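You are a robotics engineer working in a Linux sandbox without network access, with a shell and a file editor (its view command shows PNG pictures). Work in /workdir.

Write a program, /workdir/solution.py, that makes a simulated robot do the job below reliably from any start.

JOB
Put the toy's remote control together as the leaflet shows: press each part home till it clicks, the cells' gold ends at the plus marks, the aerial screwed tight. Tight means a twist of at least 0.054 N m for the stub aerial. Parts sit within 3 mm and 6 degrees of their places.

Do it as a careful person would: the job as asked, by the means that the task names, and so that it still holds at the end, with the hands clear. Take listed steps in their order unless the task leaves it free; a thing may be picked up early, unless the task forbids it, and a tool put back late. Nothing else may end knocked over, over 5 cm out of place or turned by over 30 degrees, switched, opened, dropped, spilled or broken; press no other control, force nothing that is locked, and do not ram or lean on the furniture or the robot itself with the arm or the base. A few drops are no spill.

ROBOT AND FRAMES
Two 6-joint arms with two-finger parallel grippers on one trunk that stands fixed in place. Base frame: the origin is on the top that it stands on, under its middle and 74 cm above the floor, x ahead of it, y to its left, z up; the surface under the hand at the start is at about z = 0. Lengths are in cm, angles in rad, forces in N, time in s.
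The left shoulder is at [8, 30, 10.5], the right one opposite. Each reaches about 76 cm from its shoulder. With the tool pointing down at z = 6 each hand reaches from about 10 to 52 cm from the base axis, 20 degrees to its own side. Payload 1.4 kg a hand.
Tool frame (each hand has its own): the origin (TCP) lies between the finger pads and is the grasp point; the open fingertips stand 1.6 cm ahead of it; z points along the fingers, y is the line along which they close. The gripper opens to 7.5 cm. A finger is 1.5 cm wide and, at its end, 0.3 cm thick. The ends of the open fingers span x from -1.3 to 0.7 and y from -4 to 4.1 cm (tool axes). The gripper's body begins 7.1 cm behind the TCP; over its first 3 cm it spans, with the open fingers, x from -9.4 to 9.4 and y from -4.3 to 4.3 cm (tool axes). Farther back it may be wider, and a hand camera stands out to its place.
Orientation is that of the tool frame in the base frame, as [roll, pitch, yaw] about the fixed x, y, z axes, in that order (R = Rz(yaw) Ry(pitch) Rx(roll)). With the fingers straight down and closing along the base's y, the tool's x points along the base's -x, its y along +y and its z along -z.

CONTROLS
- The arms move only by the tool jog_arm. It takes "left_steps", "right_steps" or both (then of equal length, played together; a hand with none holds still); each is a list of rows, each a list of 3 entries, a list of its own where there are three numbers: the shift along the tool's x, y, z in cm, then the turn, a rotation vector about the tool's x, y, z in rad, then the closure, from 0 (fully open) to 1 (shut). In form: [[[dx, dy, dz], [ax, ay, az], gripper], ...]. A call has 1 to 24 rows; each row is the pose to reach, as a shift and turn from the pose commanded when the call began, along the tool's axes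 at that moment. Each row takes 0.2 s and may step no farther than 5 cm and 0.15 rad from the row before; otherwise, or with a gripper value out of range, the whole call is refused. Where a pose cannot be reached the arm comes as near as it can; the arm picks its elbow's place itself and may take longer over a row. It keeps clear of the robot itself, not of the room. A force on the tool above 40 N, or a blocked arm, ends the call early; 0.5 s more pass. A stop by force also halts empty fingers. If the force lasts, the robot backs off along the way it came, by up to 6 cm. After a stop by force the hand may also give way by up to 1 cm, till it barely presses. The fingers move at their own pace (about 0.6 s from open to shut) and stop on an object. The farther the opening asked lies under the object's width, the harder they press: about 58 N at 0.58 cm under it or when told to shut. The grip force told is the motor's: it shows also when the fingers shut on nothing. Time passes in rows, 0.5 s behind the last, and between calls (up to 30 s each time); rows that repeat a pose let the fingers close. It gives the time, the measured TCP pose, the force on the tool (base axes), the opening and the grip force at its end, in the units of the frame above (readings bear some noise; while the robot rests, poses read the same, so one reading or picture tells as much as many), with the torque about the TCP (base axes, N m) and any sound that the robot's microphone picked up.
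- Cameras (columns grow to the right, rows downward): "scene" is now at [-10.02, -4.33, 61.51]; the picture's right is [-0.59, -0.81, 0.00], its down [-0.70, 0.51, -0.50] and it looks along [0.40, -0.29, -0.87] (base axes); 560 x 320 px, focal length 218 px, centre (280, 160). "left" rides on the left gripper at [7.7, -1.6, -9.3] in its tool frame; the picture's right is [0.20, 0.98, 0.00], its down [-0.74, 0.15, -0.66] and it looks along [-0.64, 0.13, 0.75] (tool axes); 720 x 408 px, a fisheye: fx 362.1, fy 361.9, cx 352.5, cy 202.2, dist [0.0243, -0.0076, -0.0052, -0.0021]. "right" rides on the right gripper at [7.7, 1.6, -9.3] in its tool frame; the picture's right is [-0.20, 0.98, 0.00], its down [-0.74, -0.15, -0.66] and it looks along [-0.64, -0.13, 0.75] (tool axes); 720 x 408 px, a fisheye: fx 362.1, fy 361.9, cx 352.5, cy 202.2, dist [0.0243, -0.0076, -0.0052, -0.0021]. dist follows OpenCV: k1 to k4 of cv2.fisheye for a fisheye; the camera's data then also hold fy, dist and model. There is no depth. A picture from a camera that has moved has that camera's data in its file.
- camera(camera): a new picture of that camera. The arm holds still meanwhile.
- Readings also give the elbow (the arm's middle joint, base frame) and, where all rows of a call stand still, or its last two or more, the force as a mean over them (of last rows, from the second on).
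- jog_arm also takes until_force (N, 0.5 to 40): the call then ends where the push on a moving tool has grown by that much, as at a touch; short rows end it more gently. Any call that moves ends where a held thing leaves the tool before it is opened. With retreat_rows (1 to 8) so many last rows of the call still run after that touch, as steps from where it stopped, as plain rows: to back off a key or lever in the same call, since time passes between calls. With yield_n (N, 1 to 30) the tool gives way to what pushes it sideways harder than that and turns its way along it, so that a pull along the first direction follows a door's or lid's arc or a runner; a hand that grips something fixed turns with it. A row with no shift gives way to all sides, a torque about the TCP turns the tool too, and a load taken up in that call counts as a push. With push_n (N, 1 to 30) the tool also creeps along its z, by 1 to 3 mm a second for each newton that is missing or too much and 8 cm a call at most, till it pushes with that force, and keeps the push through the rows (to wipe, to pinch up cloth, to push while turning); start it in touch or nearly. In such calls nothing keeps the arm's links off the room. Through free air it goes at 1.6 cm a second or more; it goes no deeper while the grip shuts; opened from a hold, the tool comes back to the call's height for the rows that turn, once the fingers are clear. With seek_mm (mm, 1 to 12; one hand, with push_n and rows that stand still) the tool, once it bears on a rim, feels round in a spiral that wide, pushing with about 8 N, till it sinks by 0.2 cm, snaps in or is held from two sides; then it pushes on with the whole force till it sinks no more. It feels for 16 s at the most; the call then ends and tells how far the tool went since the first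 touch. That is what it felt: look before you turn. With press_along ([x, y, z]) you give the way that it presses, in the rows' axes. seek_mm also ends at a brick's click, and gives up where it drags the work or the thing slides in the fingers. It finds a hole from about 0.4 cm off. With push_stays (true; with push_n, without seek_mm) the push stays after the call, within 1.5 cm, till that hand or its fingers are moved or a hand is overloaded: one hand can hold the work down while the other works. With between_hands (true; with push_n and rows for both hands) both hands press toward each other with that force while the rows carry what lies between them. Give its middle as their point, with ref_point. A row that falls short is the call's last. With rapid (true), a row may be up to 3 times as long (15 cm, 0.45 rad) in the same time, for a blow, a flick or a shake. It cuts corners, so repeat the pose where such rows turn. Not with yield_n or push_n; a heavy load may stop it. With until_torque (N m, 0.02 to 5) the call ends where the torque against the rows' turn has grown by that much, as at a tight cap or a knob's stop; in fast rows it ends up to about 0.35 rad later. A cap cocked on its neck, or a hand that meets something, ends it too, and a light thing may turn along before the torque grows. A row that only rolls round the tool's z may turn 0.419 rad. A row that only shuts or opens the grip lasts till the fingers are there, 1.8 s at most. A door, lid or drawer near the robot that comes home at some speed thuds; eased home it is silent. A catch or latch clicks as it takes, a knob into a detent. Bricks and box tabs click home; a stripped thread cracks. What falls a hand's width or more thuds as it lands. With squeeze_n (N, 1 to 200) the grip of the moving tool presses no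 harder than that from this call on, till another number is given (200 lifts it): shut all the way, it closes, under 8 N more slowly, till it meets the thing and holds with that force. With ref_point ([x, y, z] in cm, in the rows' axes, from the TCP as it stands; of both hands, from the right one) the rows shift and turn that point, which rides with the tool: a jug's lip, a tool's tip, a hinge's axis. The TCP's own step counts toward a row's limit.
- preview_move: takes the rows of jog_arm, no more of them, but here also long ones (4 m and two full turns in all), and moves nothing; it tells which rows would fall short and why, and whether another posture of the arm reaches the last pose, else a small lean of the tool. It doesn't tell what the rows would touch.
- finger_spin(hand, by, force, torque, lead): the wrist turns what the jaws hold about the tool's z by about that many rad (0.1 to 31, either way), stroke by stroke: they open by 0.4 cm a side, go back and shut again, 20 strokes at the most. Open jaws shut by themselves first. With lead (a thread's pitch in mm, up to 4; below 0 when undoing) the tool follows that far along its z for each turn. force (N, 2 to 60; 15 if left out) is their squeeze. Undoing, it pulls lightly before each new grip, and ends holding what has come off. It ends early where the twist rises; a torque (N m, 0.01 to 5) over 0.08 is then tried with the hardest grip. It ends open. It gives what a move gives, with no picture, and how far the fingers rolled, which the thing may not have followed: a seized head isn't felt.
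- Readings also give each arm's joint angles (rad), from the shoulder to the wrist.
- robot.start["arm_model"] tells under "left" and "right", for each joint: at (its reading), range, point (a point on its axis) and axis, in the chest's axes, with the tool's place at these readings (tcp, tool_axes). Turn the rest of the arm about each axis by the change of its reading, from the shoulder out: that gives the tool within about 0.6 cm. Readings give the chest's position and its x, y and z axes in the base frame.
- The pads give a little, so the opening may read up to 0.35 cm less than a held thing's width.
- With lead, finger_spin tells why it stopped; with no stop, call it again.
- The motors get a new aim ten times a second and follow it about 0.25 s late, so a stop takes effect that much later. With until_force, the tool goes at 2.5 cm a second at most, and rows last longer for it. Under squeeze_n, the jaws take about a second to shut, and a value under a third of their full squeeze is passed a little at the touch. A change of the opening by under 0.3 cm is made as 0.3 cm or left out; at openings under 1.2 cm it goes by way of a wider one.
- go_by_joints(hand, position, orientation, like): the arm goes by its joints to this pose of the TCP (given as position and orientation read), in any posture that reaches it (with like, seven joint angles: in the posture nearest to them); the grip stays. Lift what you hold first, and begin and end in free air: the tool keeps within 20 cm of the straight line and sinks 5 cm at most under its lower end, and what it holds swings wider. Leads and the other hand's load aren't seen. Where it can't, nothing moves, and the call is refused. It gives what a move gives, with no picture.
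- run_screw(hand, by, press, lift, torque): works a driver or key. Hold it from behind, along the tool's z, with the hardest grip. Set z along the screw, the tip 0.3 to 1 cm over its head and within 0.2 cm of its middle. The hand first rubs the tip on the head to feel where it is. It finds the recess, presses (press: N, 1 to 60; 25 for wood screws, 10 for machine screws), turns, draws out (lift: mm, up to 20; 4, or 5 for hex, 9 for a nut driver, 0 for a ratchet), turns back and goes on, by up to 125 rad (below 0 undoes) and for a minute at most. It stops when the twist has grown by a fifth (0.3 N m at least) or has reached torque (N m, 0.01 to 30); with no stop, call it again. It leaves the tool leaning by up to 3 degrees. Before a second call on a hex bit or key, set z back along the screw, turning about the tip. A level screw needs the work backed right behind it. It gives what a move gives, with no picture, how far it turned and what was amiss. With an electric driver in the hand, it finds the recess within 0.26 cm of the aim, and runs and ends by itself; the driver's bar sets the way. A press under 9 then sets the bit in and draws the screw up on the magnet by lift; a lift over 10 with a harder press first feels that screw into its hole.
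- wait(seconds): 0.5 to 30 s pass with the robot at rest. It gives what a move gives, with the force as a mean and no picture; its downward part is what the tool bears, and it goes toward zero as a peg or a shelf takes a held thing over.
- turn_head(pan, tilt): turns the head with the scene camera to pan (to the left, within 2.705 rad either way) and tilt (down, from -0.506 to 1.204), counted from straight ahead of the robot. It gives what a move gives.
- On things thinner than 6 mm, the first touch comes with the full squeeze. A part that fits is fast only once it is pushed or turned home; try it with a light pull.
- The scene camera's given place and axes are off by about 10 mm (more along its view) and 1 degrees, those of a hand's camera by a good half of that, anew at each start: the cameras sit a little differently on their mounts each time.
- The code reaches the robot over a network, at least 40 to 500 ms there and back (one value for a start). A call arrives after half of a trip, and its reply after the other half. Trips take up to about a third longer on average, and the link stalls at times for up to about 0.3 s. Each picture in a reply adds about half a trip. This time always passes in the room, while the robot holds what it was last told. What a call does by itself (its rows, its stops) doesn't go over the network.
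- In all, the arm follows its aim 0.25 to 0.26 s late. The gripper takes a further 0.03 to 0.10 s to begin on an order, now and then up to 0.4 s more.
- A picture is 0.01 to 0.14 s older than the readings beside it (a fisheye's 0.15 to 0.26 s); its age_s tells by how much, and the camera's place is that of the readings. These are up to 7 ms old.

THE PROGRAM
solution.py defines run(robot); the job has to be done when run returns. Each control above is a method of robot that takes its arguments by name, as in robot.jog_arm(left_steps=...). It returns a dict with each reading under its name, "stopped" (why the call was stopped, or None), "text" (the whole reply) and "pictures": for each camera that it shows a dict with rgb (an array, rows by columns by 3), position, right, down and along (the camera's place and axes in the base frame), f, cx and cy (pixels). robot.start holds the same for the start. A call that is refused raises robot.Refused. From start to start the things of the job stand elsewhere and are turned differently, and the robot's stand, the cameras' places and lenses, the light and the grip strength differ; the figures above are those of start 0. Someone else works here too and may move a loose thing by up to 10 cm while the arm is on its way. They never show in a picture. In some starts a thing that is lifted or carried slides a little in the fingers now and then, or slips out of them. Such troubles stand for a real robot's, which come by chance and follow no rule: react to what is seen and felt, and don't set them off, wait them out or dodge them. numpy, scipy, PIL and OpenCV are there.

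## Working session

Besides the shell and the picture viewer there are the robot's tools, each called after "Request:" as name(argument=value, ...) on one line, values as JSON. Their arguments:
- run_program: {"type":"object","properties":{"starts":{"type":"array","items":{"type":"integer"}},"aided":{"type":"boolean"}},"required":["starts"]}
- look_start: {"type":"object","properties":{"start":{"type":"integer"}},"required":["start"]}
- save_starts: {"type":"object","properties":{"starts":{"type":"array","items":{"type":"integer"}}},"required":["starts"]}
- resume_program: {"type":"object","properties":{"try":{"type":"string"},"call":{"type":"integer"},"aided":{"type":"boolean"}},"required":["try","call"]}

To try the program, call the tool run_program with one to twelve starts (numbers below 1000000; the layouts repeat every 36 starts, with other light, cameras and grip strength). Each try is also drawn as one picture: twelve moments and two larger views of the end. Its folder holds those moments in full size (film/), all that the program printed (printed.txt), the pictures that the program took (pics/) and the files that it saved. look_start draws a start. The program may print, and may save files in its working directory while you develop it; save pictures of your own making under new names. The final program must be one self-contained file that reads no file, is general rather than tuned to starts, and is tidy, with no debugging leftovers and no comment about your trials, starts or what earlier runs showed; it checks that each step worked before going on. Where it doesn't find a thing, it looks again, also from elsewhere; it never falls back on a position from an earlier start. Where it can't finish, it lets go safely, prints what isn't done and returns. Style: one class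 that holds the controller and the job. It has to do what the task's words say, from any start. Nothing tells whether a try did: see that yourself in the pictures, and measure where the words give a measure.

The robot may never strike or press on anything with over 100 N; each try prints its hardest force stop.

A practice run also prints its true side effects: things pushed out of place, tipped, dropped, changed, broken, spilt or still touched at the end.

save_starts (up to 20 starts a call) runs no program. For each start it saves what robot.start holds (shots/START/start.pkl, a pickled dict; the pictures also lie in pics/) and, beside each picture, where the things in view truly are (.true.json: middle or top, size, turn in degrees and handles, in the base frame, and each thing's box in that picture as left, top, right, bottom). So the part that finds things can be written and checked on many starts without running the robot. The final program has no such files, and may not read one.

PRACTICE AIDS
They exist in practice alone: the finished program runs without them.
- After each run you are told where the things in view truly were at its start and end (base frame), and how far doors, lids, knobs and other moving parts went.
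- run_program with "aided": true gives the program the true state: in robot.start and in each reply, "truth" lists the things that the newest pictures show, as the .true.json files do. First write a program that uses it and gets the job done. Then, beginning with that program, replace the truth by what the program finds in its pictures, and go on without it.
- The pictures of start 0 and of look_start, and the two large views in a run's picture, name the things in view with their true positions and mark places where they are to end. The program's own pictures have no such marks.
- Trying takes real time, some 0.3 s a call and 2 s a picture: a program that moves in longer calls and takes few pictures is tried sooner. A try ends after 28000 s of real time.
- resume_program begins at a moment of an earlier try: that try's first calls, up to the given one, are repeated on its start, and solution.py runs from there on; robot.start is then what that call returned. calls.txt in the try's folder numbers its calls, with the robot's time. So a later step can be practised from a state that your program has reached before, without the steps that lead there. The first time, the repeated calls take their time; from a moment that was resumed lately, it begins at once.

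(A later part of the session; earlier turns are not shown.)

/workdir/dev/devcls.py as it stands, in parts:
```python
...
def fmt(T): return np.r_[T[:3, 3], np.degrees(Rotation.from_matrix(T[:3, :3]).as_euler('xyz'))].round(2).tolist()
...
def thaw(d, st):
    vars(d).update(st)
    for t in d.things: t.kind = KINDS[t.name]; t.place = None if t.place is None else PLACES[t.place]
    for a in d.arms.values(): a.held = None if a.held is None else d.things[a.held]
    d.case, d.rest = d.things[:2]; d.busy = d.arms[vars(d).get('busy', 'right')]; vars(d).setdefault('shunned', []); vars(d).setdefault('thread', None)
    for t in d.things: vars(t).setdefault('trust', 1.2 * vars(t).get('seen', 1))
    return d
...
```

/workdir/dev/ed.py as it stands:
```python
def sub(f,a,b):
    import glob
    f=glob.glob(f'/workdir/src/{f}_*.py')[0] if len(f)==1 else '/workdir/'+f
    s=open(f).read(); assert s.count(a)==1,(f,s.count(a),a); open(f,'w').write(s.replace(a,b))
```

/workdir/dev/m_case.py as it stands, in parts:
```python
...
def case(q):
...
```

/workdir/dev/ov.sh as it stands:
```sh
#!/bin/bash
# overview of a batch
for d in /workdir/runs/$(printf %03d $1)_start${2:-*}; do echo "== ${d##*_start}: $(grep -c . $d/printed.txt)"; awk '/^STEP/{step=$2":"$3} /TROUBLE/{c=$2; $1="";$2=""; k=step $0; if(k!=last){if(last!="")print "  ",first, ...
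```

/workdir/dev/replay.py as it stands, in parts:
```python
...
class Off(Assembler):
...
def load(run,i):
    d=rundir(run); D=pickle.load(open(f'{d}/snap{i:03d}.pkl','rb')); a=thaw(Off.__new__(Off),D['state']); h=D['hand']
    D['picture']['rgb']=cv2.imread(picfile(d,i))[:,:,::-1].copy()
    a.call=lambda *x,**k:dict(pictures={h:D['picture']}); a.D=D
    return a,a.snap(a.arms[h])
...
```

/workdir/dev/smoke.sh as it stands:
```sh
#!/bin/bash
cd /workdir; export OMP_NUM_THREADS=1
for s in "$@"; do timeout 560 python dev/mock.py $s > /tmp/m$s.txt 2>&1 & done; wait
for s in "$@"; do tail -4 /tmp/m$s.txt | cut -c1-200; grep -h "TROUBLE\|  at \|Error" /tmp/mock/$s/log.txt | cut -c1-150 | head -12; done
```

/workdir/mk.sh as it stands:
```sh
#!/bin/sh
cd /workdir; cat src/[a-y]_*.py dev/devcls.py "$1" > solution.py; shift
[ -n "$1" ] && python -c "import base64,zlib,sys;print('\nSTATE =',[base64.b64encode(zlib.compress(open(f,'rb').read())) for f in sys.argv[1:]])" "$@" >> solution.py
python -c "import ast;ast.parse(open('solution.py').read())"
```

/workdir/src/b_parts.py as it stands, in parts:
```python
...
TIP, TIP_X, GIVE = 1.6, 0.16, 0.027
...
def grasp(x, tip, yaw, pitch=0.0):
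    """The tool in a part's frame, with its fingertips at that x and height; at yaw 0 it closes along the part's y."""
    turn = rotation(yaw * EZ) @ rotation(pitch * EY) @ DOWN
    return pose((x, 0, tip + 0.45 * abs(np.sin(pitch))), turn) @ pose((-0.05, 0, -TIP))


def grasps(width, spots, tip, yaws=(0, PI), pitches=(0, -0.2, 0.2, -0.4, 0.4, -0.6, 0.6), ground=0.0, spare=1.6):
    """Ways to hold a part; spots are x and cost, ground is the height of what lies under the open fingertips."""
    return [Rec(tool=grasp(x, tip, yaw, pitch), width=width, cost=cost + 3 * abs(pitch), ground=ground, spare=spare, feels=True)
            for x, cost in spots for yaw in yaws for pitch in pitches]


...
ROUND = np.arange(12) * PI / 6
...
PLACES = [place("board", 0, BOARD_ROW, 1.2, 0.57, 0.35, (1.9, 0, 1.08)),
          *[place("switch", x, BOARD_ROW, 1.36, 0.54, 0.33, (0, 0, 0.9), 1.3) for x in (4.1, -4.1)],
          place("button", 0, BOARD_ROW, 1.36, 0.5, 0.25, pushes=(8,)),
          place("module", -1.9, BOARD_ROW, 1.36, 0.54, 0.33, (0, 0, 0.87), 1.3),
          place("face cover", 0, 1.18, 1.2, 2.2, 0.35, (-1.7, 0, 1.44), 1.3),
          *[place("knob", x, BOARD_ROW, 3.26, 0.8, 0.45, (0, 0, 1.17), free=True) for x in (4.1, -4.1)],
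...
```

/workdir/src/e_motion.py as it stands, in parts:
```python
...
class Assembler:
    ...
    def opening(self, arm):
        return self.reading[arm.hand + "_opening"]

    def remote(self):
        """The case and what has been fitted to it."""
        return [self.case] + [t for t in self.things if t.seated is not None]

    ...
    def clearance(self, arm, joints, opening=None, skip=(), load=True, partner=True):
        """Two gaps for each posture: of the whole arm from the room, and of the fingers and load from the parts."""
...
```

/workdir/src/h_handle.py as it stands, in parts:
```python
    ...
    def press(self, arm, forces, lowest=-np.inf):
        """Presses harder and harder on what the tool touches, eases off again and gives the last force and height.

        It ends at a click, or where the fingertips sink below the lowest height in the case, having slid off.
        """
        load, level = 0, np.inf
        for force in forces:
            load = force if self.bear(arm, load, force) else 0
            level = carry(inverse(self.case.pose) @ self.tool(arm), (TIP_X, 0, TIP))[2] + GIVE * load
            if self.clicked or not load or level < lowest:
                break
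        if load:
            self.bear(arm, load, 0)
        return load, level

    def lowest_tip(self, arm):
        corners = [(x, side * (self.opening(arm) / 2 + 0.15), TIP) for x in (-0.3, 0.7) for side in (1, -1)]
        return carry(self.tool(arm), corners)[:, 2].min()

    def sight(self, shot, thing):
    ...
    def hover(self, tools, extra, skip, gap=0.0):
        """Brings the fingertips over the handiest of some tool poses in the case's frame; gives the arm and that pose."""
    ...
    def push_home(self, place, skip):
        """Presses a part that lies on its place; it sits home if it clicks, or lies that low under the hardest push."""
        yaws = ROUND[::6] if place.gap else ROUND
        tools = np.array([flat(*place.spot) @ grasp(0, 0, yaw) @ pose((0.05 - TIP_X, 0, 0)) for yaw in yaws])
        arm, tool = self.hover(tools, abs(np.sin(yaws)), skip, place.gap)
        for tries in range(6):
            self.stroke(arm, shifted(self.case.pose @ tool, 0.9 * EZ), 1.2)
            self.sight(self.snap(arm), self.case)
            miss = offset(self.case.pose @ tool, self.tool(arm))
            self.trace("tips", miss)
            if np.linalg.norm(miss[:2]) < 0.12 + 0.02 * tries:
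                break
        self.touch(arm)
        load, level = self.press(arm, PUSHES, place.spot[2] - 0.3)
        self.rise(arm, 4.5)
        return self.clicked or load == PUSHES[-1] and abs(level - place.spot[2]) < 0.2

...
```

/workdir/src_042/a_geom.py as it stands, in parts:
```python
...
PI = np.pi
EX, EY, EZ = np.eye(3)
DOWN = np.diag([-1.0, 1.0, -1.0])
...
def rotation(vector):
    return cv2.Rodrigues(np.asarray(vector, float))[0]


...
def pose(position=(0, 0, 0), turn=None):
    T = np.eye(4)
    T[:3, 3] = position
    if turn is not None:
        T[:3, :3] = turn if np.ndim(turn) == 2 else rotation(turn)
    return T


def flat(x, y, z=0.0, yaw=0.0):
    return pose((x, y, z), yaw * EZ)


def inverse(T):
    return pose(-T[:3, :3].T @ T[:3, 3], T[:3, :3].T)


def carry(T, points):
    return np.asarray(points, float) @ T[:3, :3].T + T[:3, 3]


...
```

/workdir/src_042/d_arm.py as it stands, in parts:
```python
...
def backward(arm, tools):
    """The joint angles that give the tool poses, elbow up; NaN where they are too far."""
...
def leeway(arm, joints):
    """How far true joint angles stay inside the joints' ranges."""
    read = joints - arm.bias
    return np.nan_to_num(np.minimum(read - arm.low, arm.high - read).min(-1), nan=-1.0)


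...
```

```bash
cd /workdir; tail -5 /tmp/m3.txt; grep -n "STEP\|station\|TROUBLE" /tmp/mock/11/log.txt | head -30; sed -n '/^STEP 11/,/TROUBLE/p' /tmp/mock/11/log.txt | cut -c1-160 | tail -25; cat dev/replay.py
```

```text
mock 3 done in 160 s; robot time 713
1:STEP 0 survey CHECKPOINT 0
99:STEP 1 settle_case CHECKPOINT 66
101:   station c68 ((0.5376963326322578), (0.019548924286433227), ([22.,  0.]), (0.5235987755982988))
103:STEP 2 board CHECKPOINT 68
139:STEP 3 switch CHECKPOINT 97
179:STEP 4 switch CHECKPOINT 147
219:STEP 5 button CHECKPOINT 195
252:STEP 6 module CHECKPOINT 224
285:STEP 7 face cover CHECKPOINT 253
332:STEP 8 knob CHECKPOINT 303
365:STEP 9 knob CHECKPOINT 334
398:STEP 10 aerial CHECKPOINT 364
518:STEP 11 cell CHECKPOINT 617
560:   TROUBLE c669 no hand gets there
563:   TROUBLE c672 no hand gets there
566:   TROUBLE c675 no hand gets there
569:   TROUBLE c678 no hand gets there
572:   TROUBLE c681 no hand gets there
575:   TROUBLE c684 no hand gets there
578:   TROUBLE c687 no hand gets there
581:   TROUBLE c690 no hand gets there
584:   TROUBLE c693 no hand gets there
587:   TROUBLE c696 no hand gets there
590:   TROUBLE c699 no hand gets there
593:   TROUBLE c702 no hand gets there
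 loc 648 l cell q0.97 s0.90 n188 [24.01, -4.0, 0.73, 0.02, -0.18, -179.95]  0.0s
   grip c654 1.28 0 [0, 0, 0]
   hold c654 [0.0, 0.01, 0.0] [-0.0, -0.0, -0.0]
 loc 658 l case q0.85 s0.71 n972 [22.88, 5.61, -0.01, -0.27, 0.36, 3.05]  0.3s
 held 658 cell () q0.96 s0.93 n127 d [-0.01, -0.0, -0.01] [-0.0, -0.2, 0.0] open 1.28
 held 658 cell (True,) q0.96 s0.93 n129 d [-0.0, -0.01, -0.02] [-0.1, -0.1, 0.0] open 1.28
   miss c658 [-0.02, -0.01, 0.03] [0.3, -0.1, -0.0]
 loc 660 l case q0.84 s0.74 n1095 [22.88, 5.6, -0.0, -0.41, 0.31, 3.07]  0.3s
 held 660 cell () q0.96 s0.92 n127 d [0.0, -0.0, 0.0] [0.0, 0.2, 0.1] open 1.28
 held 660 cell (True,) q0.96 s0.92 n128 d [0.01, -0.01, -0.01] [-0.1, 0.2, 0.1] open 1.28
   miss c660 [0.01, 0.0, -0.01] [0.1, -0.1, -0.1]
 loc 662 l case q0.82 s0.71 n1097 [22.88, 5.6, 0.0, -0.51, 0.17, 3.08]  0.3s
 held 662 cell () q0.96 s0.93 n127 d [0.0, 0.0, -0.0] [0.0, 0.0, -0.1] open 1.28
 held 662 cell (True,) q0.96 s0.93 n129 d [0.01, -0.0, -0.01] [-0.1, 0.1, -0.1] open 1.28
   miss c662 [0.01, -0.0, -0.01] [0.1, 0.1, 0.1]
   !! c664 None ['']
   !! c665 None ['']
   touch c665 2.81 -1.9 1.38 -0.03 -0.0 -0.04 F 0 0 0 o 1.28
 loc 666 l case q0.80 s0.71 n1089 [22.88, 5.6, 0.01, -0.51, 0.11, 3.06]  0.3s
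 held 666 cell () q0.95 s0.92 n113 d [0.0, -0.0, -0.0] [-0.0, 0.1, 0.0] open 1.28
   miss c666 [0.0, 0.01, 0.01] [-0.0, -0.1, -0.0]
   TAP c666 2.81 -1.9 1.37 -0.02 -0.08 -0.03 F 0 0 0 o 1.28
      truth None
 loc 669 l case q0.84 s0.72 n869 [22.87, 5.62, 0.0, -0.32, 0.26, 3.08]  0.3s
   TROUBLE c669 no hand gets there
exec(open('/workdir/dev/lib.py').read())
for _f in [''.join(open(f).read() for f in sorted(glob.glob('/workdir/src/[e-y]_*.py')))]: exec(compile(_f,'cls','exec'))
exec(open('/workdir/dev/devcls.py').read().replace("open('log.txt', 'w')","sys.stdout").split('class Dev')[0])
class Off(Assembler):
    def trace(s,*a): pass
    def get(s,n,k=0): return [t for t in s.things if t.name==n][k]
def rundir(run):
    r,s=str(run).split(':'); return f'/workdir/runs/{int(r):03d}_start{s}'
def snaps(d): return sorted(int(os.path.basename(f)[4:-4]) for f in glob.glob(d+'/snap*.pkl'))
def picfile(d,i):
    P=sorted((int(os.path.basename(f).split('_')[0]),f) for f in glob.glob(d+'/pics/*.png') if 'scene' not in f); S=snaps(d)
    return P[S.index(i)-len(S)][1]
def load(run,i):
    d=rundir(run); D=pickle.load(open(f'{d}/snap{i:03d}.pkl','rb')); a=thaw(Off.__new__(Off),D['state']); h=D['hand']
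    D['picture']['rgb']=cv2.imread(picfile(d,i))[:,:,::-1].copy()
    a.call=lambda *x,**k:dict(pictures={h:D['picture']}); a.D=D
    return a,a.snap(a.arms[h])
def state(run,k): return thaw(Off.__new__(Off),pickle.load(open(f'{rundir(run)}/state{k}.pkl','rb')))
def layout(s):
    f='/workdir/dev/layouts.json'
    if os.path.exists(f): return json.load(open(f))[s%36]
    seen={}
    for c in ['scene','right','left']:
        for t in json.load(open(f'/workdir/shots/{s}/pics/000_{c}.true.json'))['things']: seen[(t['name'],tuple(t['centre']))]=t
    return list(seen.values())
def world(s):
    st=pickle.load(open(f'/workdir/shots/{s}/start.pkl','rb')); a=Off(Rec(start=st)); a.call=lambda *x,**k:dict(pictures=st['pictures'])
    for arm in a.arms.values(): arm.caution=0
    for t in sorted(layout(s),key=lambda t:'rest' not in t['name']):
        th=[k for k in a.things if k.name==TN.get(t['name']) and k.pose is None]
        if th: th=th[0]; th.pose=flat(*t['centre'][:2],t['centre'][2] if th.name=='cell' else a.support(th,t['centre'][:2]).height,np.radians(t['yaw'])); th.truth=t; th.trust=1.3
    a.things=[t for t in a.things if t.pose is not None]
    a.shots=a.photograph_room()[:1]; a.calibrate_head(a.shots); a.map_room(a.shots)
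    return a
```

```bash
cd /workdir; export OMP_NUM_THREADS=1; cat > /tmp/t.py <<'E'
exec(open('/workdir/dev/replay.py').read())
D=pickle.load(open('/tmp/mock/11/snap669.pkl','rb')); a=thaw(Off.__new__(Off),D['state'])
place=PLACES[9]; part=[t for t in a.things if t.place is place][0]
skip=[t for t in a.remote() if t is part or t.name not in ("aerial","knob","switch")]
for gap in (0,0.3,0.5,0.7):
  for arm in a.arms.values():
    tools=np.array([a.case.pose@flat(*place.spot)@grasp(0,0,yaw)@pose((0.05-TIP_X,0,0)) for yaw in (0,PI)])
    j=backward(arm,tools); print(gap,arm.hand,leeway(arm,j),a.clearance(arm,j,gap,skip,load=False,partner=False))
print([(t.name,fmt(t.seated)) for t in a.things if t.seated is not None])
E
python /tmp/t.py
```

```text
0 left [0.52 0.01] (array([-0.51,  2.57]), array([0.59, 1.42]))
0 right [0.37 0.01] (array([-0.51,  2.68]), array([0.59, 1.42]))
0.3 left [0.52 0.01] (array([-0.66,  2.57]), array([0.44, 1.28]))
0.3 right [0.37 0.01] (array([-0.66,  2.65]), array([0.44, 1.28]))
0.5 left [0.52 0.01] (array([-0.76,  2.57]), array([0.34, 1.19]))
0.5 right [0.37 0.01] (array([-0.76,  2.63]), array([0.34, 1.19]))
0.7 left [0.52 0.01] (array([-0.86,  2.57]), array([0.24, 1.11]))
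0.7 right [0.37 0.01] (array([-0.86,  2.61]), array([0.24, 1.11]))
[('face cover', [0.0, 1.18, 1.2, 0.0, 0.0, 0.0]), ('board', [0.0, 1.15, 1.2, 0.0, 0.0, 0.0]), ('aerial', [6.86, 1.15, 2.63, 0.0, 0.0, 0.0]), ('module', [-1.9, 1.15, 1.36, 0.0, 0.0, 0.0]), ('button', [0.0, 1.15, 1.36, 0.0, 0.0, 90.0]), ('switch', [4.1, 1.15, 1.36, 0.0, 0.0, 90.0]), ('knob', [4.1, 1.15, 3.26, 0.0, 0.0, 0.0]), ('cell', [2.81, -1.9, 1.76, 0.0, 0.0, 0.0]), ('switch', [-4.1, 1.15, 1.36, 0.0, 0.0, 0.0]), ('knob', [-4.1, 1.15, 3.26, 0.0, 0.0, 0.0])]
```

```bash
cd /workdir; export OMP_NUM_THREADS=1; cat > /tmp/e.py <<'E'
exec(open('dev/ed.py').read())
sub('b','''def grasps(width''','''def poke(yaw, pitch):
    """The tool with the lowest part of its fingertips at the origin."""
    return pose(turn=rotation(yaw * EZ) @ rotation(pitch * EY) @ DOWN) @ pose((0.5 * np.sign(pitch) - TIP_X, 0, -TIP))


def grasps(width''')
sub('h','''        yaws = ROUND[::6] if place.gap else ROUND
        tools = np.array([flat(*place.spot) @ grasp(0, 0, yaw) @ pose((0.05 - TIP_X, 0, 0)) for yaw in yaws])
        arm, tool = self.hover(tools, abs(np.sin(yaws)), skip, place.gap)
''','''        yaws = np.add.outer((0, PI), (0, 0.2, -0.2)).ravel() if place.gap else ROUND
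        ways = np.array([(yaw, pitch) for yaw in yaws for pitch in (0, 0.15, -0.15, 0.35, -0.35)])
        tools = np.array([flat(*place.spot) @ poke(*way) for way in ways])
        arm, tool = self.hover(tools, abs(np.sin(ways)) @ (2, 5), skip, place.gap)
''')
sub('h','''            level = carry(inverse(self.case.pose) @ self.tool(arm), (TIP_X, 0, TIP))[2] + GIVE * load
''','''            level = self.lowest_tip(arm, self.case.pose) + GIVE * load
''')
sub('h','''    def lowest_tip(self, arm):
        corners = [(x, side * (self.opening(arm) / 2 + 0.15), TIP) for x in (-0.3, 0.7) for side in (1, -1)]
        return carry(self.tool(arm), corners)[:, 2].min()
''','''    def lowest_tip(self, arm, frame=np.eye(4)):
        corners = [(x, side * (self.opening(arm) / 2 + 0.15), TIP) for x in (-0.3, 0.7) for side in (1, -1)]
        return carry(inverse(frame) @ self.tool(arm), corners)[:, 2].min()
''')
E
python /tmp/e.py; ./mk.sh dev/none.py; dev/smoke.sh 11 3
```

```text
mock 11 done in 119 s; robot time 693
mock 3 done in 154 s; robot time 719
```

Request:
run_program(starts=[120,121,122,123,124,125,126,127,128,129,130,131], aided=true)

```text
start 120: the program ran to its end; ended at 1708 s after 1057 calls; force stops 0; side effects: none; picture: runs/045_start120/film.png
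truly, at the start (base frame, cm): remote control case middle [23.0, -2.8, 1.7], turned -150.0 degrees; horn button middle [38.4, -11.6, 0.9], turned 100.0 degrees; battery cell middle [8.7, 12.2, 0.7], turned 145.0 degrees; battery cell middle [27.4, 25.7, 1.0], turned 61.0 degrees; circuit board middle [30.3, 15.9, 2.0], turned -102.0 degrees; lever switch middle [11.9, -19.2, 1.0], turned 55.0 degrees; lever switch middle [29.4, -18.6, 1.0], turned 54.0 degrees; radio module middle [31.9, -12.9, 0.5], turned 41.0 degrees; face cover middle [24.4, -46.4, 0.7], turned 172.0 degrees; lever knob middle [38.5, -40.1, 0.6], turned 156.0 degrees; stub aerial middle [22.8, 10.5, 4.2], turned -102.0 degrees; battery cover middle [28.6, -32.3, 0.6], turned 57.0 degrees; parts rest middle [27.0, 15.6, 0.8], turned -102.0 degrees; remote control leaflet middle [54.8, -9.2, 13.3], turned -88.0 degrees; core pin holder middle [26.0, 66.5, 1.0], turned -90.0 degrees
truly, at the end (base frame, cm): remote control case middle [23.5, -3.1, 1.7], turned -156.0 degrees; horn button middle [24.0, -4.2, 2.2], turned 13.0 degrees; battery cell middle [20.2, -2.5, 1.4], turned -157.0 degrees; battery cell middle [25.3, 0.3, 1.7], turned -141.0 degrees; lever switch middle [27.7, -2.5, 2.7], turned -67.0 degrees; face cover middle [24.0, -4.2, 1.9], turned -156.0 degrees; lever knob middle [27.7, -2.5, 3.9], turned 15.0 degrees; lever knob middle [20.2, -5.8, 3.9], turned -16.0 degrees; stub aerial middle [17.8, -7.0, 6.3], turned -70.0 degrees; battery cover middle [28.6, -32.3, 0.6], turned 57.0 degrees; parts rest middle [27.0, 15.6, 0.8], turned -101.0 degrees; remote control leaflet middle [54.8, -9.2, 13.3], turned -88.0 degrees; core pin holder middle [26.0, 66.5, 1.0], turned -90.0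 degrees
Stopped because the cell does not sit home. Not done: cell, battery cover

start 121: the program ran to its end; ended at 2182 s after 1328 calls; force stops 0; side effects: none; picture: runs/045_start121/film.png
truly, at the start (base frame, cm): remote control case middle [32.2, 17.7, 1.7], turned -52.0 degrees; horn button middle [22.0, 7.4, 0.9], turned 101.0 degrees; battery cell middle [16.1, 47.7, 0.7], turned -162.0 degrees; battery cell middle [29.9, 40.5, 1.3], turned -31.0 degrees; circuit board middle [36.3, 42.4, 2.0], turned -98.0 degrees; lever switch middle [18.4, -26.9, 1.0], turned 94.0 degrees; lever switch middle [12.2, 3.6, 1.0], turned -68.0 degrees; radio module middle [32.1, -20.7, 0.5], turned 26.0 degrees; face cover middle [27.4, -1.1, 0.7], turned 3.0 degrees; lever knob middle [43.9, -2.8, 0.6], turned 143.0 degrees; lever knob middle [38.8, 5.7, 0.6], turned 92.0 degrees; stub aerial middle [29.2, 36.5, 4.2], turned -98.0 degrees; battery cover middle [10.7, 14.5, 0.6], turned 156.0 degrees; parts rest middle [33.0, 41.8, 0.8], turned -98.0 degrees; remote control leaflet middle [59.7, 27.1, 13.3], turned -90.0 degrees
truly, at the end (base frame, cm): remote control case middle [9.3, -6.6, 1.7], turned 22.0 degrees; horn button middle [8.9, -5.6, 2.2], turned 69.0 degrees; lever switch middle [5.1, -7.1, 2.7], turned 22.0 degrees; lever switch middle [12.7, -4.0, 2.7], turned 22.0 degrees; face cover middle [8.8, -5.5, 1.9], turned 22.0 degrees; lever knob middle [5.1, -7.1, 3.9], turned -111.0 degrees; lever knob middle [12.7, -4.0, 3.9], turned -133.0 degrees; stub aerial middle [15.1, -2.9, 6.3], turned -49.0 degrees; battery cover middle [10.0, -8.4, 1.8], turned 22.0 degrees; parts rest middle [33.0, 41.8, 0.8], turned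 -98.0 degrees; remote control leaflet middle [59.7, 27.1, 13.3], turned -90.0 degrees

start 122: the program ran to its end; ended at 1515 s after 809 calls; force stops 0; side effects: none; picture: runs/045_start122/film.png
truly, at the start (base frame, cm): remote control case middle [21.6, 3.9, 1.7], turned -4.0 degrees; horn button middle [21.4, -23.1, 0.9], turned 5.0 degrees; battery cell middle [11.7, 21.7, 0.7], turned -105.0 degrees; battery cell middle [35.8, 19.4, 1.3], turned 95.0 degrees; circuit board middle [42.9, 12.8, 2.0], turned -90.0 degrees; lever switch middle [22.9, -8.6, 1.0], turned -29.0 degrees; lever switch middle [39.2, -17.7, 1.0], turned -84.0 degrees; radio module middle [44.0, -7.5, 0.5], turned 54.0 degrees; face cover middle [26.0, -36.4, 0.7], turned -25.0 degrees; stub aerial middle [36.6, 6.0, 4.2], turned -90.0 degrees; battery cover middle [32.8, -11.5, 0.6], turned 88.0 degrees; parts rest middle [39.7, 11.8, 0.8], turned -90.0 degrees; remote control leaflet middle [59.7, 2.3, 13.3], turned -90.0 degrees
truly, at the end (base frame, cm): remote control case middle [20.9, 2.4, 1.7], turned 62.0 degrees; horn button middle [19.9, 2.9, 2.2], turned 81.0 degrees; battery cell middle [11.7, 21.7, 0.7], turned -105.0 degrees; battery cell middle [35.8, 19.4, 1.3], turned 95.0 degrees; lever switch middle [21.9, 6.6, 2.7], turned 151.0 degrees; lever switch middle [18.0, -0.7, 2.7], turned 152.0 degrees; face cover middle [19.9, 3.0, 1.9], turned 62.0 degrees; lever knob middle [21.9, 6.6, 3.9], turned -29.0 degrees; lever knob middle [18.0, -0.7, 3.9], turned 173.0 degrees; stub aerial middle [23.1, 9.0, 6.6], turned -104.0 degrees; battery cover middle [32.8, -11.5, 0.6], turned 88.0 degrees; parts rest middle [39.7, 11.8,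 0.8], turned -90.0 degrees; remote control leaflet middle [59.7, 2.3, 13.3], turned -90.0 degrees
Stopped because a pose is out of reach. Not done: aerial, cell, cell, battery cover

start 123: the program ran to its end; ended at 429 s after 244 calls; force stops 0; side effects: none; picture: runs/045_start123/film.png
truly, at the start (base frame, cm): remote control case middle [4.9, -13.8, 1.7], turned -26.0 degrees; horn button middle [23.6, -31.4, 0.9], turned 20.0 degrees; battery cell middle [37.4, -1.2, 0.7], turned 91.0 degrees; battery cell middle [23.1, 22.2, 1.3], turned -119.0 degrees; circuit board middle [25.9, 18.4, 2.0], turned -119.0 degrees; lever switch middle [37.4, -36.0, 1.0], turned -175.0 degrees; face cover middle [32.4, -21.4, 0.7], turned 103.0 degrees; lever knob middle [28.0, -39.6, 0.6], turned 116.0 degrees; lever knob middle [41.7, -39.2, 0.6], turned 37.0 degrees; stub aerial middle [17.2, 15.4, 4.2], turned -119.0 degrees; battery cover middle [42.6, -15.0, 0.6], turned -98.0 degrees; parts rest middle [22.7, 19.1, 0.8], turned -119.0 degrees; remote control leaflet middle [56.5, -11.7, 13.3], turned -92.0 degrees; core pin holder middle [26.0, 66.5, 1.0], turned -90.0 degrees
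truly, at the end (base frame, cm): remote control case middle [4.9, -13.8, 1.7], turned -26.0 degrees; horn button middle [23.6, -31.4, 0.9], turned 20.0 degrees; battery cell middle [37.4, -1.2, 0.7], turned 91.0 degrees; battery cell middle [23.1, 22.2, 1.3], turned -119.0 degrees; circuit board middle [25.9, 18.4, 2.0], turned -119.0 degrees; lever switch middle [37.4, -36.0, 1.0], turned -175.0 degrees; lever switch middle [22.3, -8.8, 1.0], turned 154.0 degrees; radio module middle [17.9, -40.0, 0.5], turned -11.0 degrees; face cover middle [32.4, -21.4, 0.7], turned 103.0 degrees; lever knob middle [28.0, -39.6, 0.6], turned 116.0 degrees; lever knob middle [41.7, -39.2, 0.6], turned 37.0 degrees; stub aerial middle [17.2, 15.4, 4.2], turned -119.0 degrees; battery cover middle [42.6, -15.0, 0.6], turned -98.0 degrees; parts rest middle [22.7, 19.1, 0.8], turned -119.0 degrees; remote control leaflet middle [56.5, -11.7, 13.3], turned -92.0 degrees
Stopped because a pose is out of reach. Not done: board, switch, switch, button, module, face cover, knob, knob, aerial, cell, cell, battery cover

start 124: the program ran to its end; ended at 1399 s after 937 calls; force stops 0; side effects: none; picture: runs/045_start124/film.png
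truly, at the start (base frame, cm): remote control case middle [13.6, 3.8, 1.7], turned 174.0 degrees; battery cell middle [47.8, 20.5, 0.7], turned 96.0 degrees; battery cell middle [42.2, 13.4, 0.7], turned -110.0 degrees; circuit board middle [32.7, 20.0, 2.0], turned -90.0 degrees; lever switch middle [34.1, -15.9, 1.0], turned 13.0 degrees; lever switch middle [41.2, -15.3, 1.0], turned 111.0 degrees; radio module middle [25.6, -2.3, 0.5], turned 144.0 degrees; face cover middle [28.5, -25.5, 0.7], turned 89.0 degrees; lever knob middle [45.1, 4.6, 0.6], turned -67.0 degrees; lever knob middle [34.8, -23.4, 0.6], turned -143.0 degrees; stub aerial middle [26.5, 13.2, 4.2], turned -90.0 degrees; battery cover middle [36.1, -8.5, 0.6], turned -16.0 degrees; parts rest middle [29.5, 19.0, 0.8], turned -90.0 degrees; remote control leaflet middle [59.0, -5.6, 13.3], turned -87.0 degrees; core pin holder middle [31.0, 71.5, 1.0], turned -90.0 degrees
truly, at the end (base frame, cm): remote control case middle [15.9, 0.3, 1.7], turned 78.0 degrees; horn button middle [14.8, 0.6, 2.2], turned -3.0 degrees; lever switch middle [13.9, -3.5, 2.7], turned 168.0 degrees; face cover middle [14.7, 0.6, 1.9], turned 78.0 degrees; lever knob middle [15.6, 4.6, 3.9], turned 61.0 degrees; lever knob middle [13.9, -3.5, 3.9], turned -110.0 degrees; stub aerial middle [16.1, 7.2, 6.3], turned 100.0 degrees; battery cover middle [17.8, -0.1, 1.8], turned 78.0 degrees; parts rest middle [28.8, 18.2, 0.8], turned -85.0 degrees; remote control leaflet middle [59.0, -5.6, 13.3], turned -87.0 degrees

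start 125: the program ran to its end; ended at 1924 s after 1053 calls; force stops 0; side effects: none; picture: runs/045_start125/film.png
truly, at the start (base frame, cm): remote control case middle [24.6, 6.8, 1.7], turned 153.0 degrees; horn button middle [18.9, -6.3, 0.9], turned 147.0 degrees; battery cell middle [20.3, 21.2, 0.7], turned 61.0 degrees; battery cell middle [23.6, 29.2, 0.7], turned -92.0 degrees; circuit board middle [38.9, 23.8, 2.0], turned -124.0 degrees; lever switch middle [9.4, 0.9, 1.0], turned -127.0 degrees; lever switch middle [37.4, -7.8, 1.0], turned -53.0 degrees; radio module middle [-3.0, -18.6, 0.5], turned -91.0 degrees; face cover middle [22.9, -26.4, 0.7], turned -139.0 degrees; lever knob middle [41.9, 0.0, 0.6], turned 156.0 degrees; lever knob middle [32.2, -6.0, 0.6], turned 45.0 degrees; stub aerial middle [30.0, 21.6, 4.2], turned -124.0 degrees; battery cover middle [6.7, -12.5, 0.6], turned 136.0 degrees; parts rest middle [35.7, 24.7, 0.8], turned -124.0 degrees; remote control leaflet middle [56.9, 6.2, 13.3], turned -89.0 degrees
truly, at the end (base frame, cm): remote control case middle [24.8, 4.1, 1.7], turned -35.0 degrees; horn button middle [25.4, 5.0, 2.2], turned 82.0 degrees; battery cell middle [26.0, 0.9, 1.4], turned -36.0 degrees; battery cell middle [21.4, 4.1, 1.4], turned -36.0 degrees; lever switch middle [22.1, 7.4, 2.7], turned -35.0 degrees; face cover middle [25.4, 5.1, 1.9], turned -35.0 degrees; lever knob middle [22.0, 7.4, 3.9], turned 121.0 degrees; lever knob middle [28.8, 2.7, 3.9], turned 134.0 degrees; stub aerial middle [31.0, 1.2, 6.3], turned -40.0 degrees; battery cover middle [23.7, 2.5, 1.8], turned -35.0 degrees; parts rest middle [35.8, 24.8, 0.8], turned -124.0 degrees;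 remote control leaflet middle [56.9, 6.2, 13.3], turned -89.0 degrees; core pin holder middle [26.0, 76.5, 1.0], turned -90.0 degrees

start 126: the program ran to its end; ended at 2027 s after 556 calls; force stops 0; side effects: none; picture: runs/045_start126/film.png
truly, at the start (base frame, cm): remote control case middle [33.5, -24.6, 1.7], turned 157.0 degrees; horn button middle [22.5, -22.4, 0.9], turned -145.0 degrees; battery cell middle [43.2, 7.7, 0.7], turned -108.0 degrees; battery cell middle [46.7, -3.3, 0.7], turned 102.0 degrees; circuit board middle [21.5, 14.7, 2.0], turned -69.0 degrees; lever switch middle [13.8, -13.8, 1.0], turned -92.0 degrees; lever switch middle [30.2, -54.6, 1.0], turned -8.0 degrees; radio module middle [14.7, -49.3, 0.5], turned -92.0 degrees; face cover middle [29.2, -39.2, 0.7], turned -125.0 degrees; lever knob middle [30.1, -8.4, 0.6], turned 108.0 degrees; lever knob middle [29.7, -49.7, 0.6], turned 33.0 degrees; stub aerial middle [18.1, 6.1, 4.2], turned -69.0 degrees; battery cover middle [39.4, -8.2, 0.6], turned -88.0 degrees; remote control leaflet middle [59.4, -10.2, 13.3], turned -90.0 degrees; parts rest middle [18.9, 12.6, 0.8], turned -69.0 degrees; core pin holder middle [31.0, 61.5, 1.0], turned -90.0 degrees
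truly, at the end (base frame, cm): remote control case middle [33.5, -24.6, 1.7], turned 157.0 degrees; horn button middle [22.5, -22.4, 0.9], turned -145.0 degrees; battery cell middle [43.2, 7.7, 0.7], turned -108.0 degrees; battery cell middle [46.7, -3.3, 0.7], turned 102.0 degrees; circuit board middle [21.5, 14.7, 2.0], turned -69.0 degrees; lever switch middle [13.8, -13.8, 1.0], turned -92.0 degrees; lever switch middle [30.2, -54.6, 1.0], turned -8.0 degrees; radio module middle [14.7, -49.3, 0.5], turned -92.0 degrees; face cover middle [29.2, -39.2, 0.7], turned -125.0 degrees; lever knob middle [30.1, -8.4, 0.6], turned 108.0 degrees; lever knob middle [29.7, -49.7, 0.6], turned 33.0 degrees; stub aerial middle [18.1, 6.1, 4.2], turned -69.0 degrees; battery cover middle [39.4, -8.2, 0.6], turned -88.0 degrees; parts rest middle [18.9, 12.6, 0.8], turned -69.0 degrees; remote control leaflet middle [59.4, -10.2, 13.3], turned -90.0 degrees
Stopped because not found: case. Not done: board, switch, switch, button, module, face cover, knob, knob, aerial, cell, cell, battery cover

start 127: the program ran to its end; ended at 2997 s after 1398 calls; force stops 0; side effects: none; picture: runs/045_start127/film.png
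truly, at the start (base frame, cm): remote control case middle [20.8, 2.4, 1.7], turned 171.0 degrees; battery cell middle [21.8, 11.5, 0.7], turned -135.0 degrees; battery cell middle [28.4, 37.2, 0.7], turned -130.0 degrees; circuit board middle [41.9, 26.8, 2.0], turned -83.0 degrees; lever switch middle [14.9, -23.3, 1.0], turned -101.0 degrees; lever switch middle [23.8, -17.5, 1.0], turned -100.0 degrees; radio module middle [18.9, -18.0, 0.5], turned 83.0 degrees; face cover middle [33.8, -22.7, 0.7], turned -46.0 degrees; lever knob middle [26.6, -13.3, 0.6], turned 165.0 degrees; lever knob middle [50.2, -25.1, 0.6], turned 90.0 degrees; stub aerial middle [36.6, 19.3, 4.2], turned -83.0 degrees; battery cover middle [38.8, 0.4, 0.6], turned -144.0 degrees; parts rest middle [38.9, 25.4, 0.8], turned -83.0 degrees; remote control leaflet middle [60.3, 3.7, 13.3], turned -91.0 degrees
truly, at the end (base frame, cm): remote control case middle [24.0, 0.2, 1.7], turned -150.0 degrees; horn button middle [24.6, -0.8, 2.2], turned 122.0 degrees; battery cell middle [21.8, 11.5, 0.7], turned -135.0 degrees; battery cell middle [28.4, 37.2, 0.7], turned -130.0 degrees; lever switch middle [28.1, 1.2, 2.7], turned -150.0 degrees; lever switch middle [21.0, -2.9, 2.7], turned -59.0 degrees; face cover middle [24.6, -0.9, 1.9], turned -150.0 degrees; lever knob middle [21.0, -2.9, 3.9], turned 61.0 degrees; lever knob middle [28.1, 1.2, 3.9], turned 116.0 degrees; stub aerial middle [33.8, 12.6, 0.6], turned -41.0 degrees; battery cover middle [38.8, 0.4, 0.6], turned -144.0 degrees; parts rest middle [38.8, 25.4, 0.8], turned -83.0 degrees; remote control leaflet middle [60.3, 3.7, 13.3], turned -91.0 degrees
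Stopped because not found: aerial. Not done: aerial, cell, cell, battery cover

start 128: the program ran to its end; ended at 759 s after 454 calls; force stops 0; side effects: none; picture: runs/045_start128/film.png
truly, at the start (base frame, cm): remote control case middle [32.0, -0.2, 1.7], turned 175.0 degrees; battery cell middle [43.1, 8.2, 0.7], turned -176.0 degrees; battery cell middle [22.1, 13.4, 1.3], turned 172.0 degrees; circuit board middle [31.4, 16.5, 2.0], turned -95.0 degrees; lever switch middle [7.9, -0.6, 1.0], turned 70.0 degrees; lever switch middle [29.6, -29.9, 1.0], turned -178.0 degrees; radio module middle [14.7, -22.0, 0.5], turned -159.0 degrees; face cover middle [27.0, -23.8, 0.7], turned -175.0 degrees; lever knob middle [44.2, -1.8, 0.6], turned 52.0 degrees; lever knob middle [26.3, -40.7, 0.6], turned -124.0 degrees; stub aerial middle [24.6, 10.3, 4.2], turned -95.0 degrees; battery cover middle [15.5, -10.5, 0.6], turned 154.0 degrees; parts rest middle [28.1, 15.8, 0.8], turned -95.0 degrees; remote control leaflet middle [60.0, -16.5, 13.3], turned -93.0 degrees; core pin holder middle [31.0, 66.5, 1.0], turned -90.0 degrees
truly, at the end (base frame, cm): remote control case middle [27.0, -2.3, 1.7], turned -16.0 degrees; battery cell middle [43.1, 8.2, 0.7], turned -176.0 degrees; battery cell middle [22.1, 13.4, 1.3], turned 172.0 degrees; circuit board middle [27.4, -1.2, 1.7], turned -16.0 degrees; lever switch middle [30.9, -2.3, 3.2], turned -16.0 degrees; lever switch middle [29.6, -29.9, 1.0], turned -178.0 degrees; radio module middle [14.7, -22.0, 0.5], turned -159.0 degrees; face cover middle [27.0, -23.8, 0.7], turned -175.0 degrees; lever knob middle [44.2, -1.8, 0.6], turned 52.0 degrees; stub aerial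 middle [24.6, 10.3, 4.2], turned -95.0 degrees; battery cover middle [15.5, -10.5, 0.6], turned 154.0 degrees; parts rest middle [28.1, 15.8, 0.8], turned -95.0 degrees; remote control leaflet middle [60.0, -16.5, 13.3], turned -93.0 degrees; core pin holder middle [31.0, 66.5, 1.0], turned -90.0 degrees
Stopped because the switch does not sit home. Not done: switch, switch, button, module, face cover, knob, knob, aerial, cell, cell, battery cover

start 129: the program ran to its end; ended at 1088 s after 584 calls; force stops 1, the hardest at 40 N; side effects: none; picture: runs/045_start129/film.png
truly, at the start (base frame, cm): remote control case middle [19.9, -3.0, 1.7], turned 104.0 degrees; horn button middle [24.1, -41.9, 0.9], turned 22.0 degrees; battery cell middle [23.8, 32.0, 0.7], turned 5.0 degrees; battery cell middle [16.3, 16.6, 0.7], turned -86.0 degrees; circuit board middle [32.7, 20.0, 2.0], turned -90.0 degrees; lever switch middle [18.0, -19.3, 1.0], turned -115.0 degrees; lever switch middle [29.6, -9.3, 1.0], turned -160.0 degrees; radio module middle [25.8, -16.1, 0.5], turned 62.0 degrees; face cover middle [40.4, -31.8, 0.7], turned -4.0 degrees; lever knob middle [22.4, -22.7, 0.6], turned -48.0 degrees; lever knob middle [24.3, -31.2, 0.6], turned 77.0 degrees; stub aerial middle [26.5, 13.2, 4.2], turned -90.0 degrees; battery cover middle [41.7, 2.2, 0.6], turned 75.0 degrees; parts rest middle [29.5, 19.0, 0.8], turned -90.0 degrees; remote control leaflet middle [60.8, -5.5, 13.3], turned -87.0 degrees; core pin holder middle [31.0, 71.5, 1.0], turned -90.0 degrees
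truly, at the end (base frame, cm): remote control case middle [21.6, 5.2, 1.7], turned -26.0 degrees; horn button middle [22.0, 6.3, 2.2], turned -59.0 degrees; battery cell middle [23.8, 32.0, 0.7], turned 5.0 degrees; battery cell middle [16.3, 16.6, 0.7], turned -86.0 degrees; lever switch middle [18.4, 8.1, 2.7], turned 65.0 degrees; lever switch middle [25.8, 4.5, 2.7], turned -25.0 degrees; face cover middle [22.1, 6.3, 1.9], turned -26.0 degrees; lever knob middle [25.8, 4.5, 3.9], turned -74.0 degrees; lever knob middle [18.4, 8.1, 3.9], turned 77.0 degrees; stub aerial middle [28.2, 3.4, 6.6], turned -71.0 degrees; battery cover middle [41.7, 2.2, 0.6], turned 75.0 degrees; parts rest middle [29.3, 17.9, 0.8], turned -87.0 degrees; remote control leaflet middle [60.8, -5.5, 13.3], turned -87.0 degrees
Stopped because the aerial is not where it was. Not done: aerial, cell, cell, battery cover

start 130: the program ran to its end; ended at 3839 s after 829 calls; force stops 0; side effects: none; picture: runs/045_start130/film.png
truly, at the start (base frame, cm): remote control case middle [27.4, -18.0, 1.7], turned 78.0 degrees; horn button middle [26.4, -30.9, 0.9], turned 34.0 degrees; battery cell middle [21.1, 8.5, 1.0], turned -14.0 degrees; battery cell middle [10.3, 8.8, 0.7], turned 58.0 degrees; circuit board middle [32.7, 10.0, 2.0], turned -90.0 degrees; lever switch middle [21.2, -4.2, 1.0], turned -65.0 degrees; lever switch middle [47.1, -33.1, 1.0], turned 72.0 degrees; radio module middle [35.1, -28.0, 0.5], turned 2.0 degrees; face cover middle [40.9, -46.8, 0.7], turned 164.0 degrees; lever knob middle [39.2, -32.7, 0.6], turned 53.0 degrees; stub aerial middle [26.5, 3.2, 4.2], turned -90.0 degrees; battery cover middle [7.9, -8.8, 0.6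], turned 170.0 degrees; parts rest middle [29.5, 9.0, 0.8], turned -90.0 degrees; remote control leaflet middle [53.8, -2.4, 13.3], turned -109.0 degrees; core pin holder middle [31.0, 61.5, 1.0], turned -90.0 degrees
truly, at the end (base frame, cm): remote control case middle [27.4, -18.0, 1.7], turned 78.0 degrees; horn button middle [26.4, -30.9, 0.9], turned 34.0 degrees; battery cell middle [21.1, 8.5, 1.0], turned -14.0 degrees; battery cell middle [10.3, 8.8, 0.7], turned 58.0 degrees; circuit board middle [32.7, 10.0, 2.0], turned -90.0 degrees; lever switch middle [21.2, -4.2, 1.0], turned -65.0 degrees; lever switch middle [47.1, -33.1, 1.0], turned 72.0 degrees; radio module middle [35.1, -28.0, 0.5], turned 2.0 degrees; face cover middle [40.9, -46.8, 0.7], turned 164.0 degrees; lever knob middle [39.2, -32.7, 0.6], turned 53.0 degrees; lever knob middle [10.8, -35.8, 0.6], turned -180.0 degrees; stub aerial middle [26.5, 3.2, 4.2], turned -90.0 degrees; battery cover middle [7.9, -8.8, 0.6], turned 170.0 degrees; parts rest middle [29.5, 9.0, 0.8], turned -90.0 degrees; remote control leaflet middle [53.8, -2.4, 13.3], turned -109.0 degrees
Stopped because not found: case. Not done: board, switch, switch, button, module, face cover, knob, knob, aerial, cell, cell, battery cover

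start 131: the program ran to its end; ended at 3252 s after 2040 calls; force stops 1, the hardest at 40 N; side effects: none; picture: runs/045_start131/film.png
truly, at the start (base frame, cm): remote control case middle [16.7, -7.2, 1.7], turned -171.0 degrees; battery cell middle [33.5, 22.4, 0.7], turned -15.0 degrees; battery cell middle [11.4, 7.8, 0.7], turned -65.0 degrees; circuit board middle [34.1, 9.9, 2.0], turned -91.0 degrees; lever switch middle [10.2, -52.2, 1.0], turned -102.0 degrees; lever switch middle [24.4, -27.6, 1.0], turned -176.0 degrees; radio module middle [43.5, -40.2, 0.5], turned -30.0 degrees; face cover middle [34.1, -40.3, 0.7], turned -83.0 degrees; lever knob middle [42.7, -10.4, 0.6], turned 174.0 degrees; lever knob middle [15.2, -17.0, 0.6], turned 157.0 degrees; stub aerial middle [27.7, 3.3, 4.2], turned -91.0 degrees; battery cover middle [36.5, -22.2, 0.6], turned -56.0 degrees; remote control leaflet middle [61.7, -17.6, 13.3], turned -89.0 degrees; parts rest middle [30.9, 9.0, 0.8], turned -91.0 degrees; core pin holder middle [31.0, 61.5, 1.0], turned -90.0 degrees
truly, at the end (base frame, cm): remote control case middle [11.1, -5.1, 1.7], turned 25.0 degrees; horn button middle [10.7, -4.1, 2.2], turned 34.0 degrees; battery cell middle [9.4, -8.0, 1.4], turned 26.0 degrees; battery cell middle [14.5, -5.6, 1.4], turned 26.0 degrees; lever switch middle [6.9, -5.8, 2.7], turned 116.0 degrees; lever switch middle [14.4, -2.3, 2.7], turned 115.0 degrees; face cover middle [10.6, -4.0, 1.9], turned 25.0 degrees; lever knob middle [6.9, -5.8, 3.9], turned 64.0 degrees; lever knob middle [13.5, -2.5, 3.4], turned -85.0 degrees; stub aerial middle [16.8, -1.1, 6.3], turned -157.0 degrees; battery cover middle [14.1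, -13.6, 0.6], turned 24.0 degrees; parts rest middle [30.9, 9.0, 0.8], turned -91.0 degrees; remote control leaflet middle [61.7, -17.6, 13.3], turned -89.0 degrees
Stopped because the battery cover does not sit home. Not done: battery cover
```

```bash
cd /workdir; dev/ov.sh 45
```

```text
== 120: 1
   c804 12:cell  the cell does not sit home x12
== 121: 0
   c388 7:face  the face cover is not where it was x1
   c416 7:face  the case is not where it was x7
   c1139 12:cell  a pose is out of reach x1
   c1230 13:battery  a pose is out of reach x2
== 122: 1
   c388 7:face  the case is not where it was x6
   c759 10:aerial  jog_arm was refused: the rows must be a list of 1 to 24 entries x1
   c767 10:aerial  a pose is out of reach x11
== 123: 1
   c101 1:settle_case  a pose is out of reach x1
   c113 1:settle_case  the right arm finds no way x1
   c127 1:settle_case  a pose is out of reach x1
   c139 1:settle_case  the right arm finds no way x3
   c176 1:settle_case  a pose is out of reach x1
   c188 1:settle_case  the right arm finds no way x2
   c217 1:settle_case  a pose is out of reach x1
   c229 1:settle_case  the right arm finds no way x1
   c243 1:settle_case  a pose is out of reach x1
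== 124: 0
== 125: 0
   c401 6:module  the right arm finds no way x1
   c482 7:face  the case is not where it was x1
== 126: 1
   c100 0:survey  the cell is lost x1
   c159 0:survey  the left hand's camera shows too little x2
   c268 0:survey  not found: case x9
== 127: 1
   SLIP lying switch [23.67, -21.74, 5.39, -55.25, 1.54, -175.33] since grip 5.3
   LANDED [([14.9, -23.3, 1.0], [0.0, 2.0], -101.0, 90), ([26.3, -20.5, 1.0], [0.0, 2.0], 63.0, 90)]
   c135 3:switch  the lying switch has slipped out x1
   SLIP aerial [34.92, 13.25, 7.6, -0.29, -3.78, 15.99] since grip 5.6
   LANDED [([33.8, 12.6, 0.6], [-0.4, 1.5], -41.0, 94)]
   c518 10:aerial  the aerial has slipped out x1
   c603 10:aerial  not found: aerial x11
== 128: 1
   SLIP switch [30.34, -2.8, 6.33, -0.07, -0.09, 61.87] since grip 5.5
   LANDED [([29.5, -1.7, 3.6], [2.3, 5.0], 73.0, 0)]
   c165 3:switch  the switch has slipped out x1
   c189 3:switch  the grip on the switch failed x1
   c204 3:switch  the switch is not where it was x1
   c269 3:switch  the switch does not sit home x9
== 129: 1
   c482 10:aerial  the aerial does not go onto its pins x1
   c504 10:aerial  the aerial is not where it was x11
== 130: 1
   c122 0:survey  the knob is lost x1
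   c180 0:survey  the left hand's camera shows too little x2
   c346 0:survey  not found: case x2
   c492 0:survey  the left hand's camera shows too little x1
   c528 0:survey  the case is lost x1
   c589 0:survey  not found: case x2
   c727 0:survey  the case is lost x1
   c779 0:survey  not found: case x2
== 131: 1
   c254 5:button  the right arm finds no way x2
   c426 7:face  the case is not where it was x5
   c663 7:face  the face cover has been moved x1
   c711 7:face  the case is not where it was x5
   c1025 8:knob  the knob does not sit home x6
   c1673 13:battery  the case is not where it was x1
   c1713 13:battery  the battery cover does not sit home x1
   c1744 13:battery  the case is not where it was x1
   c1776 13:battery  the battery cover does not sit home x4
   c1900 13:battery  the case is not where it was x1
   c1934 13:battery  the battery cover does not sit home x4
```

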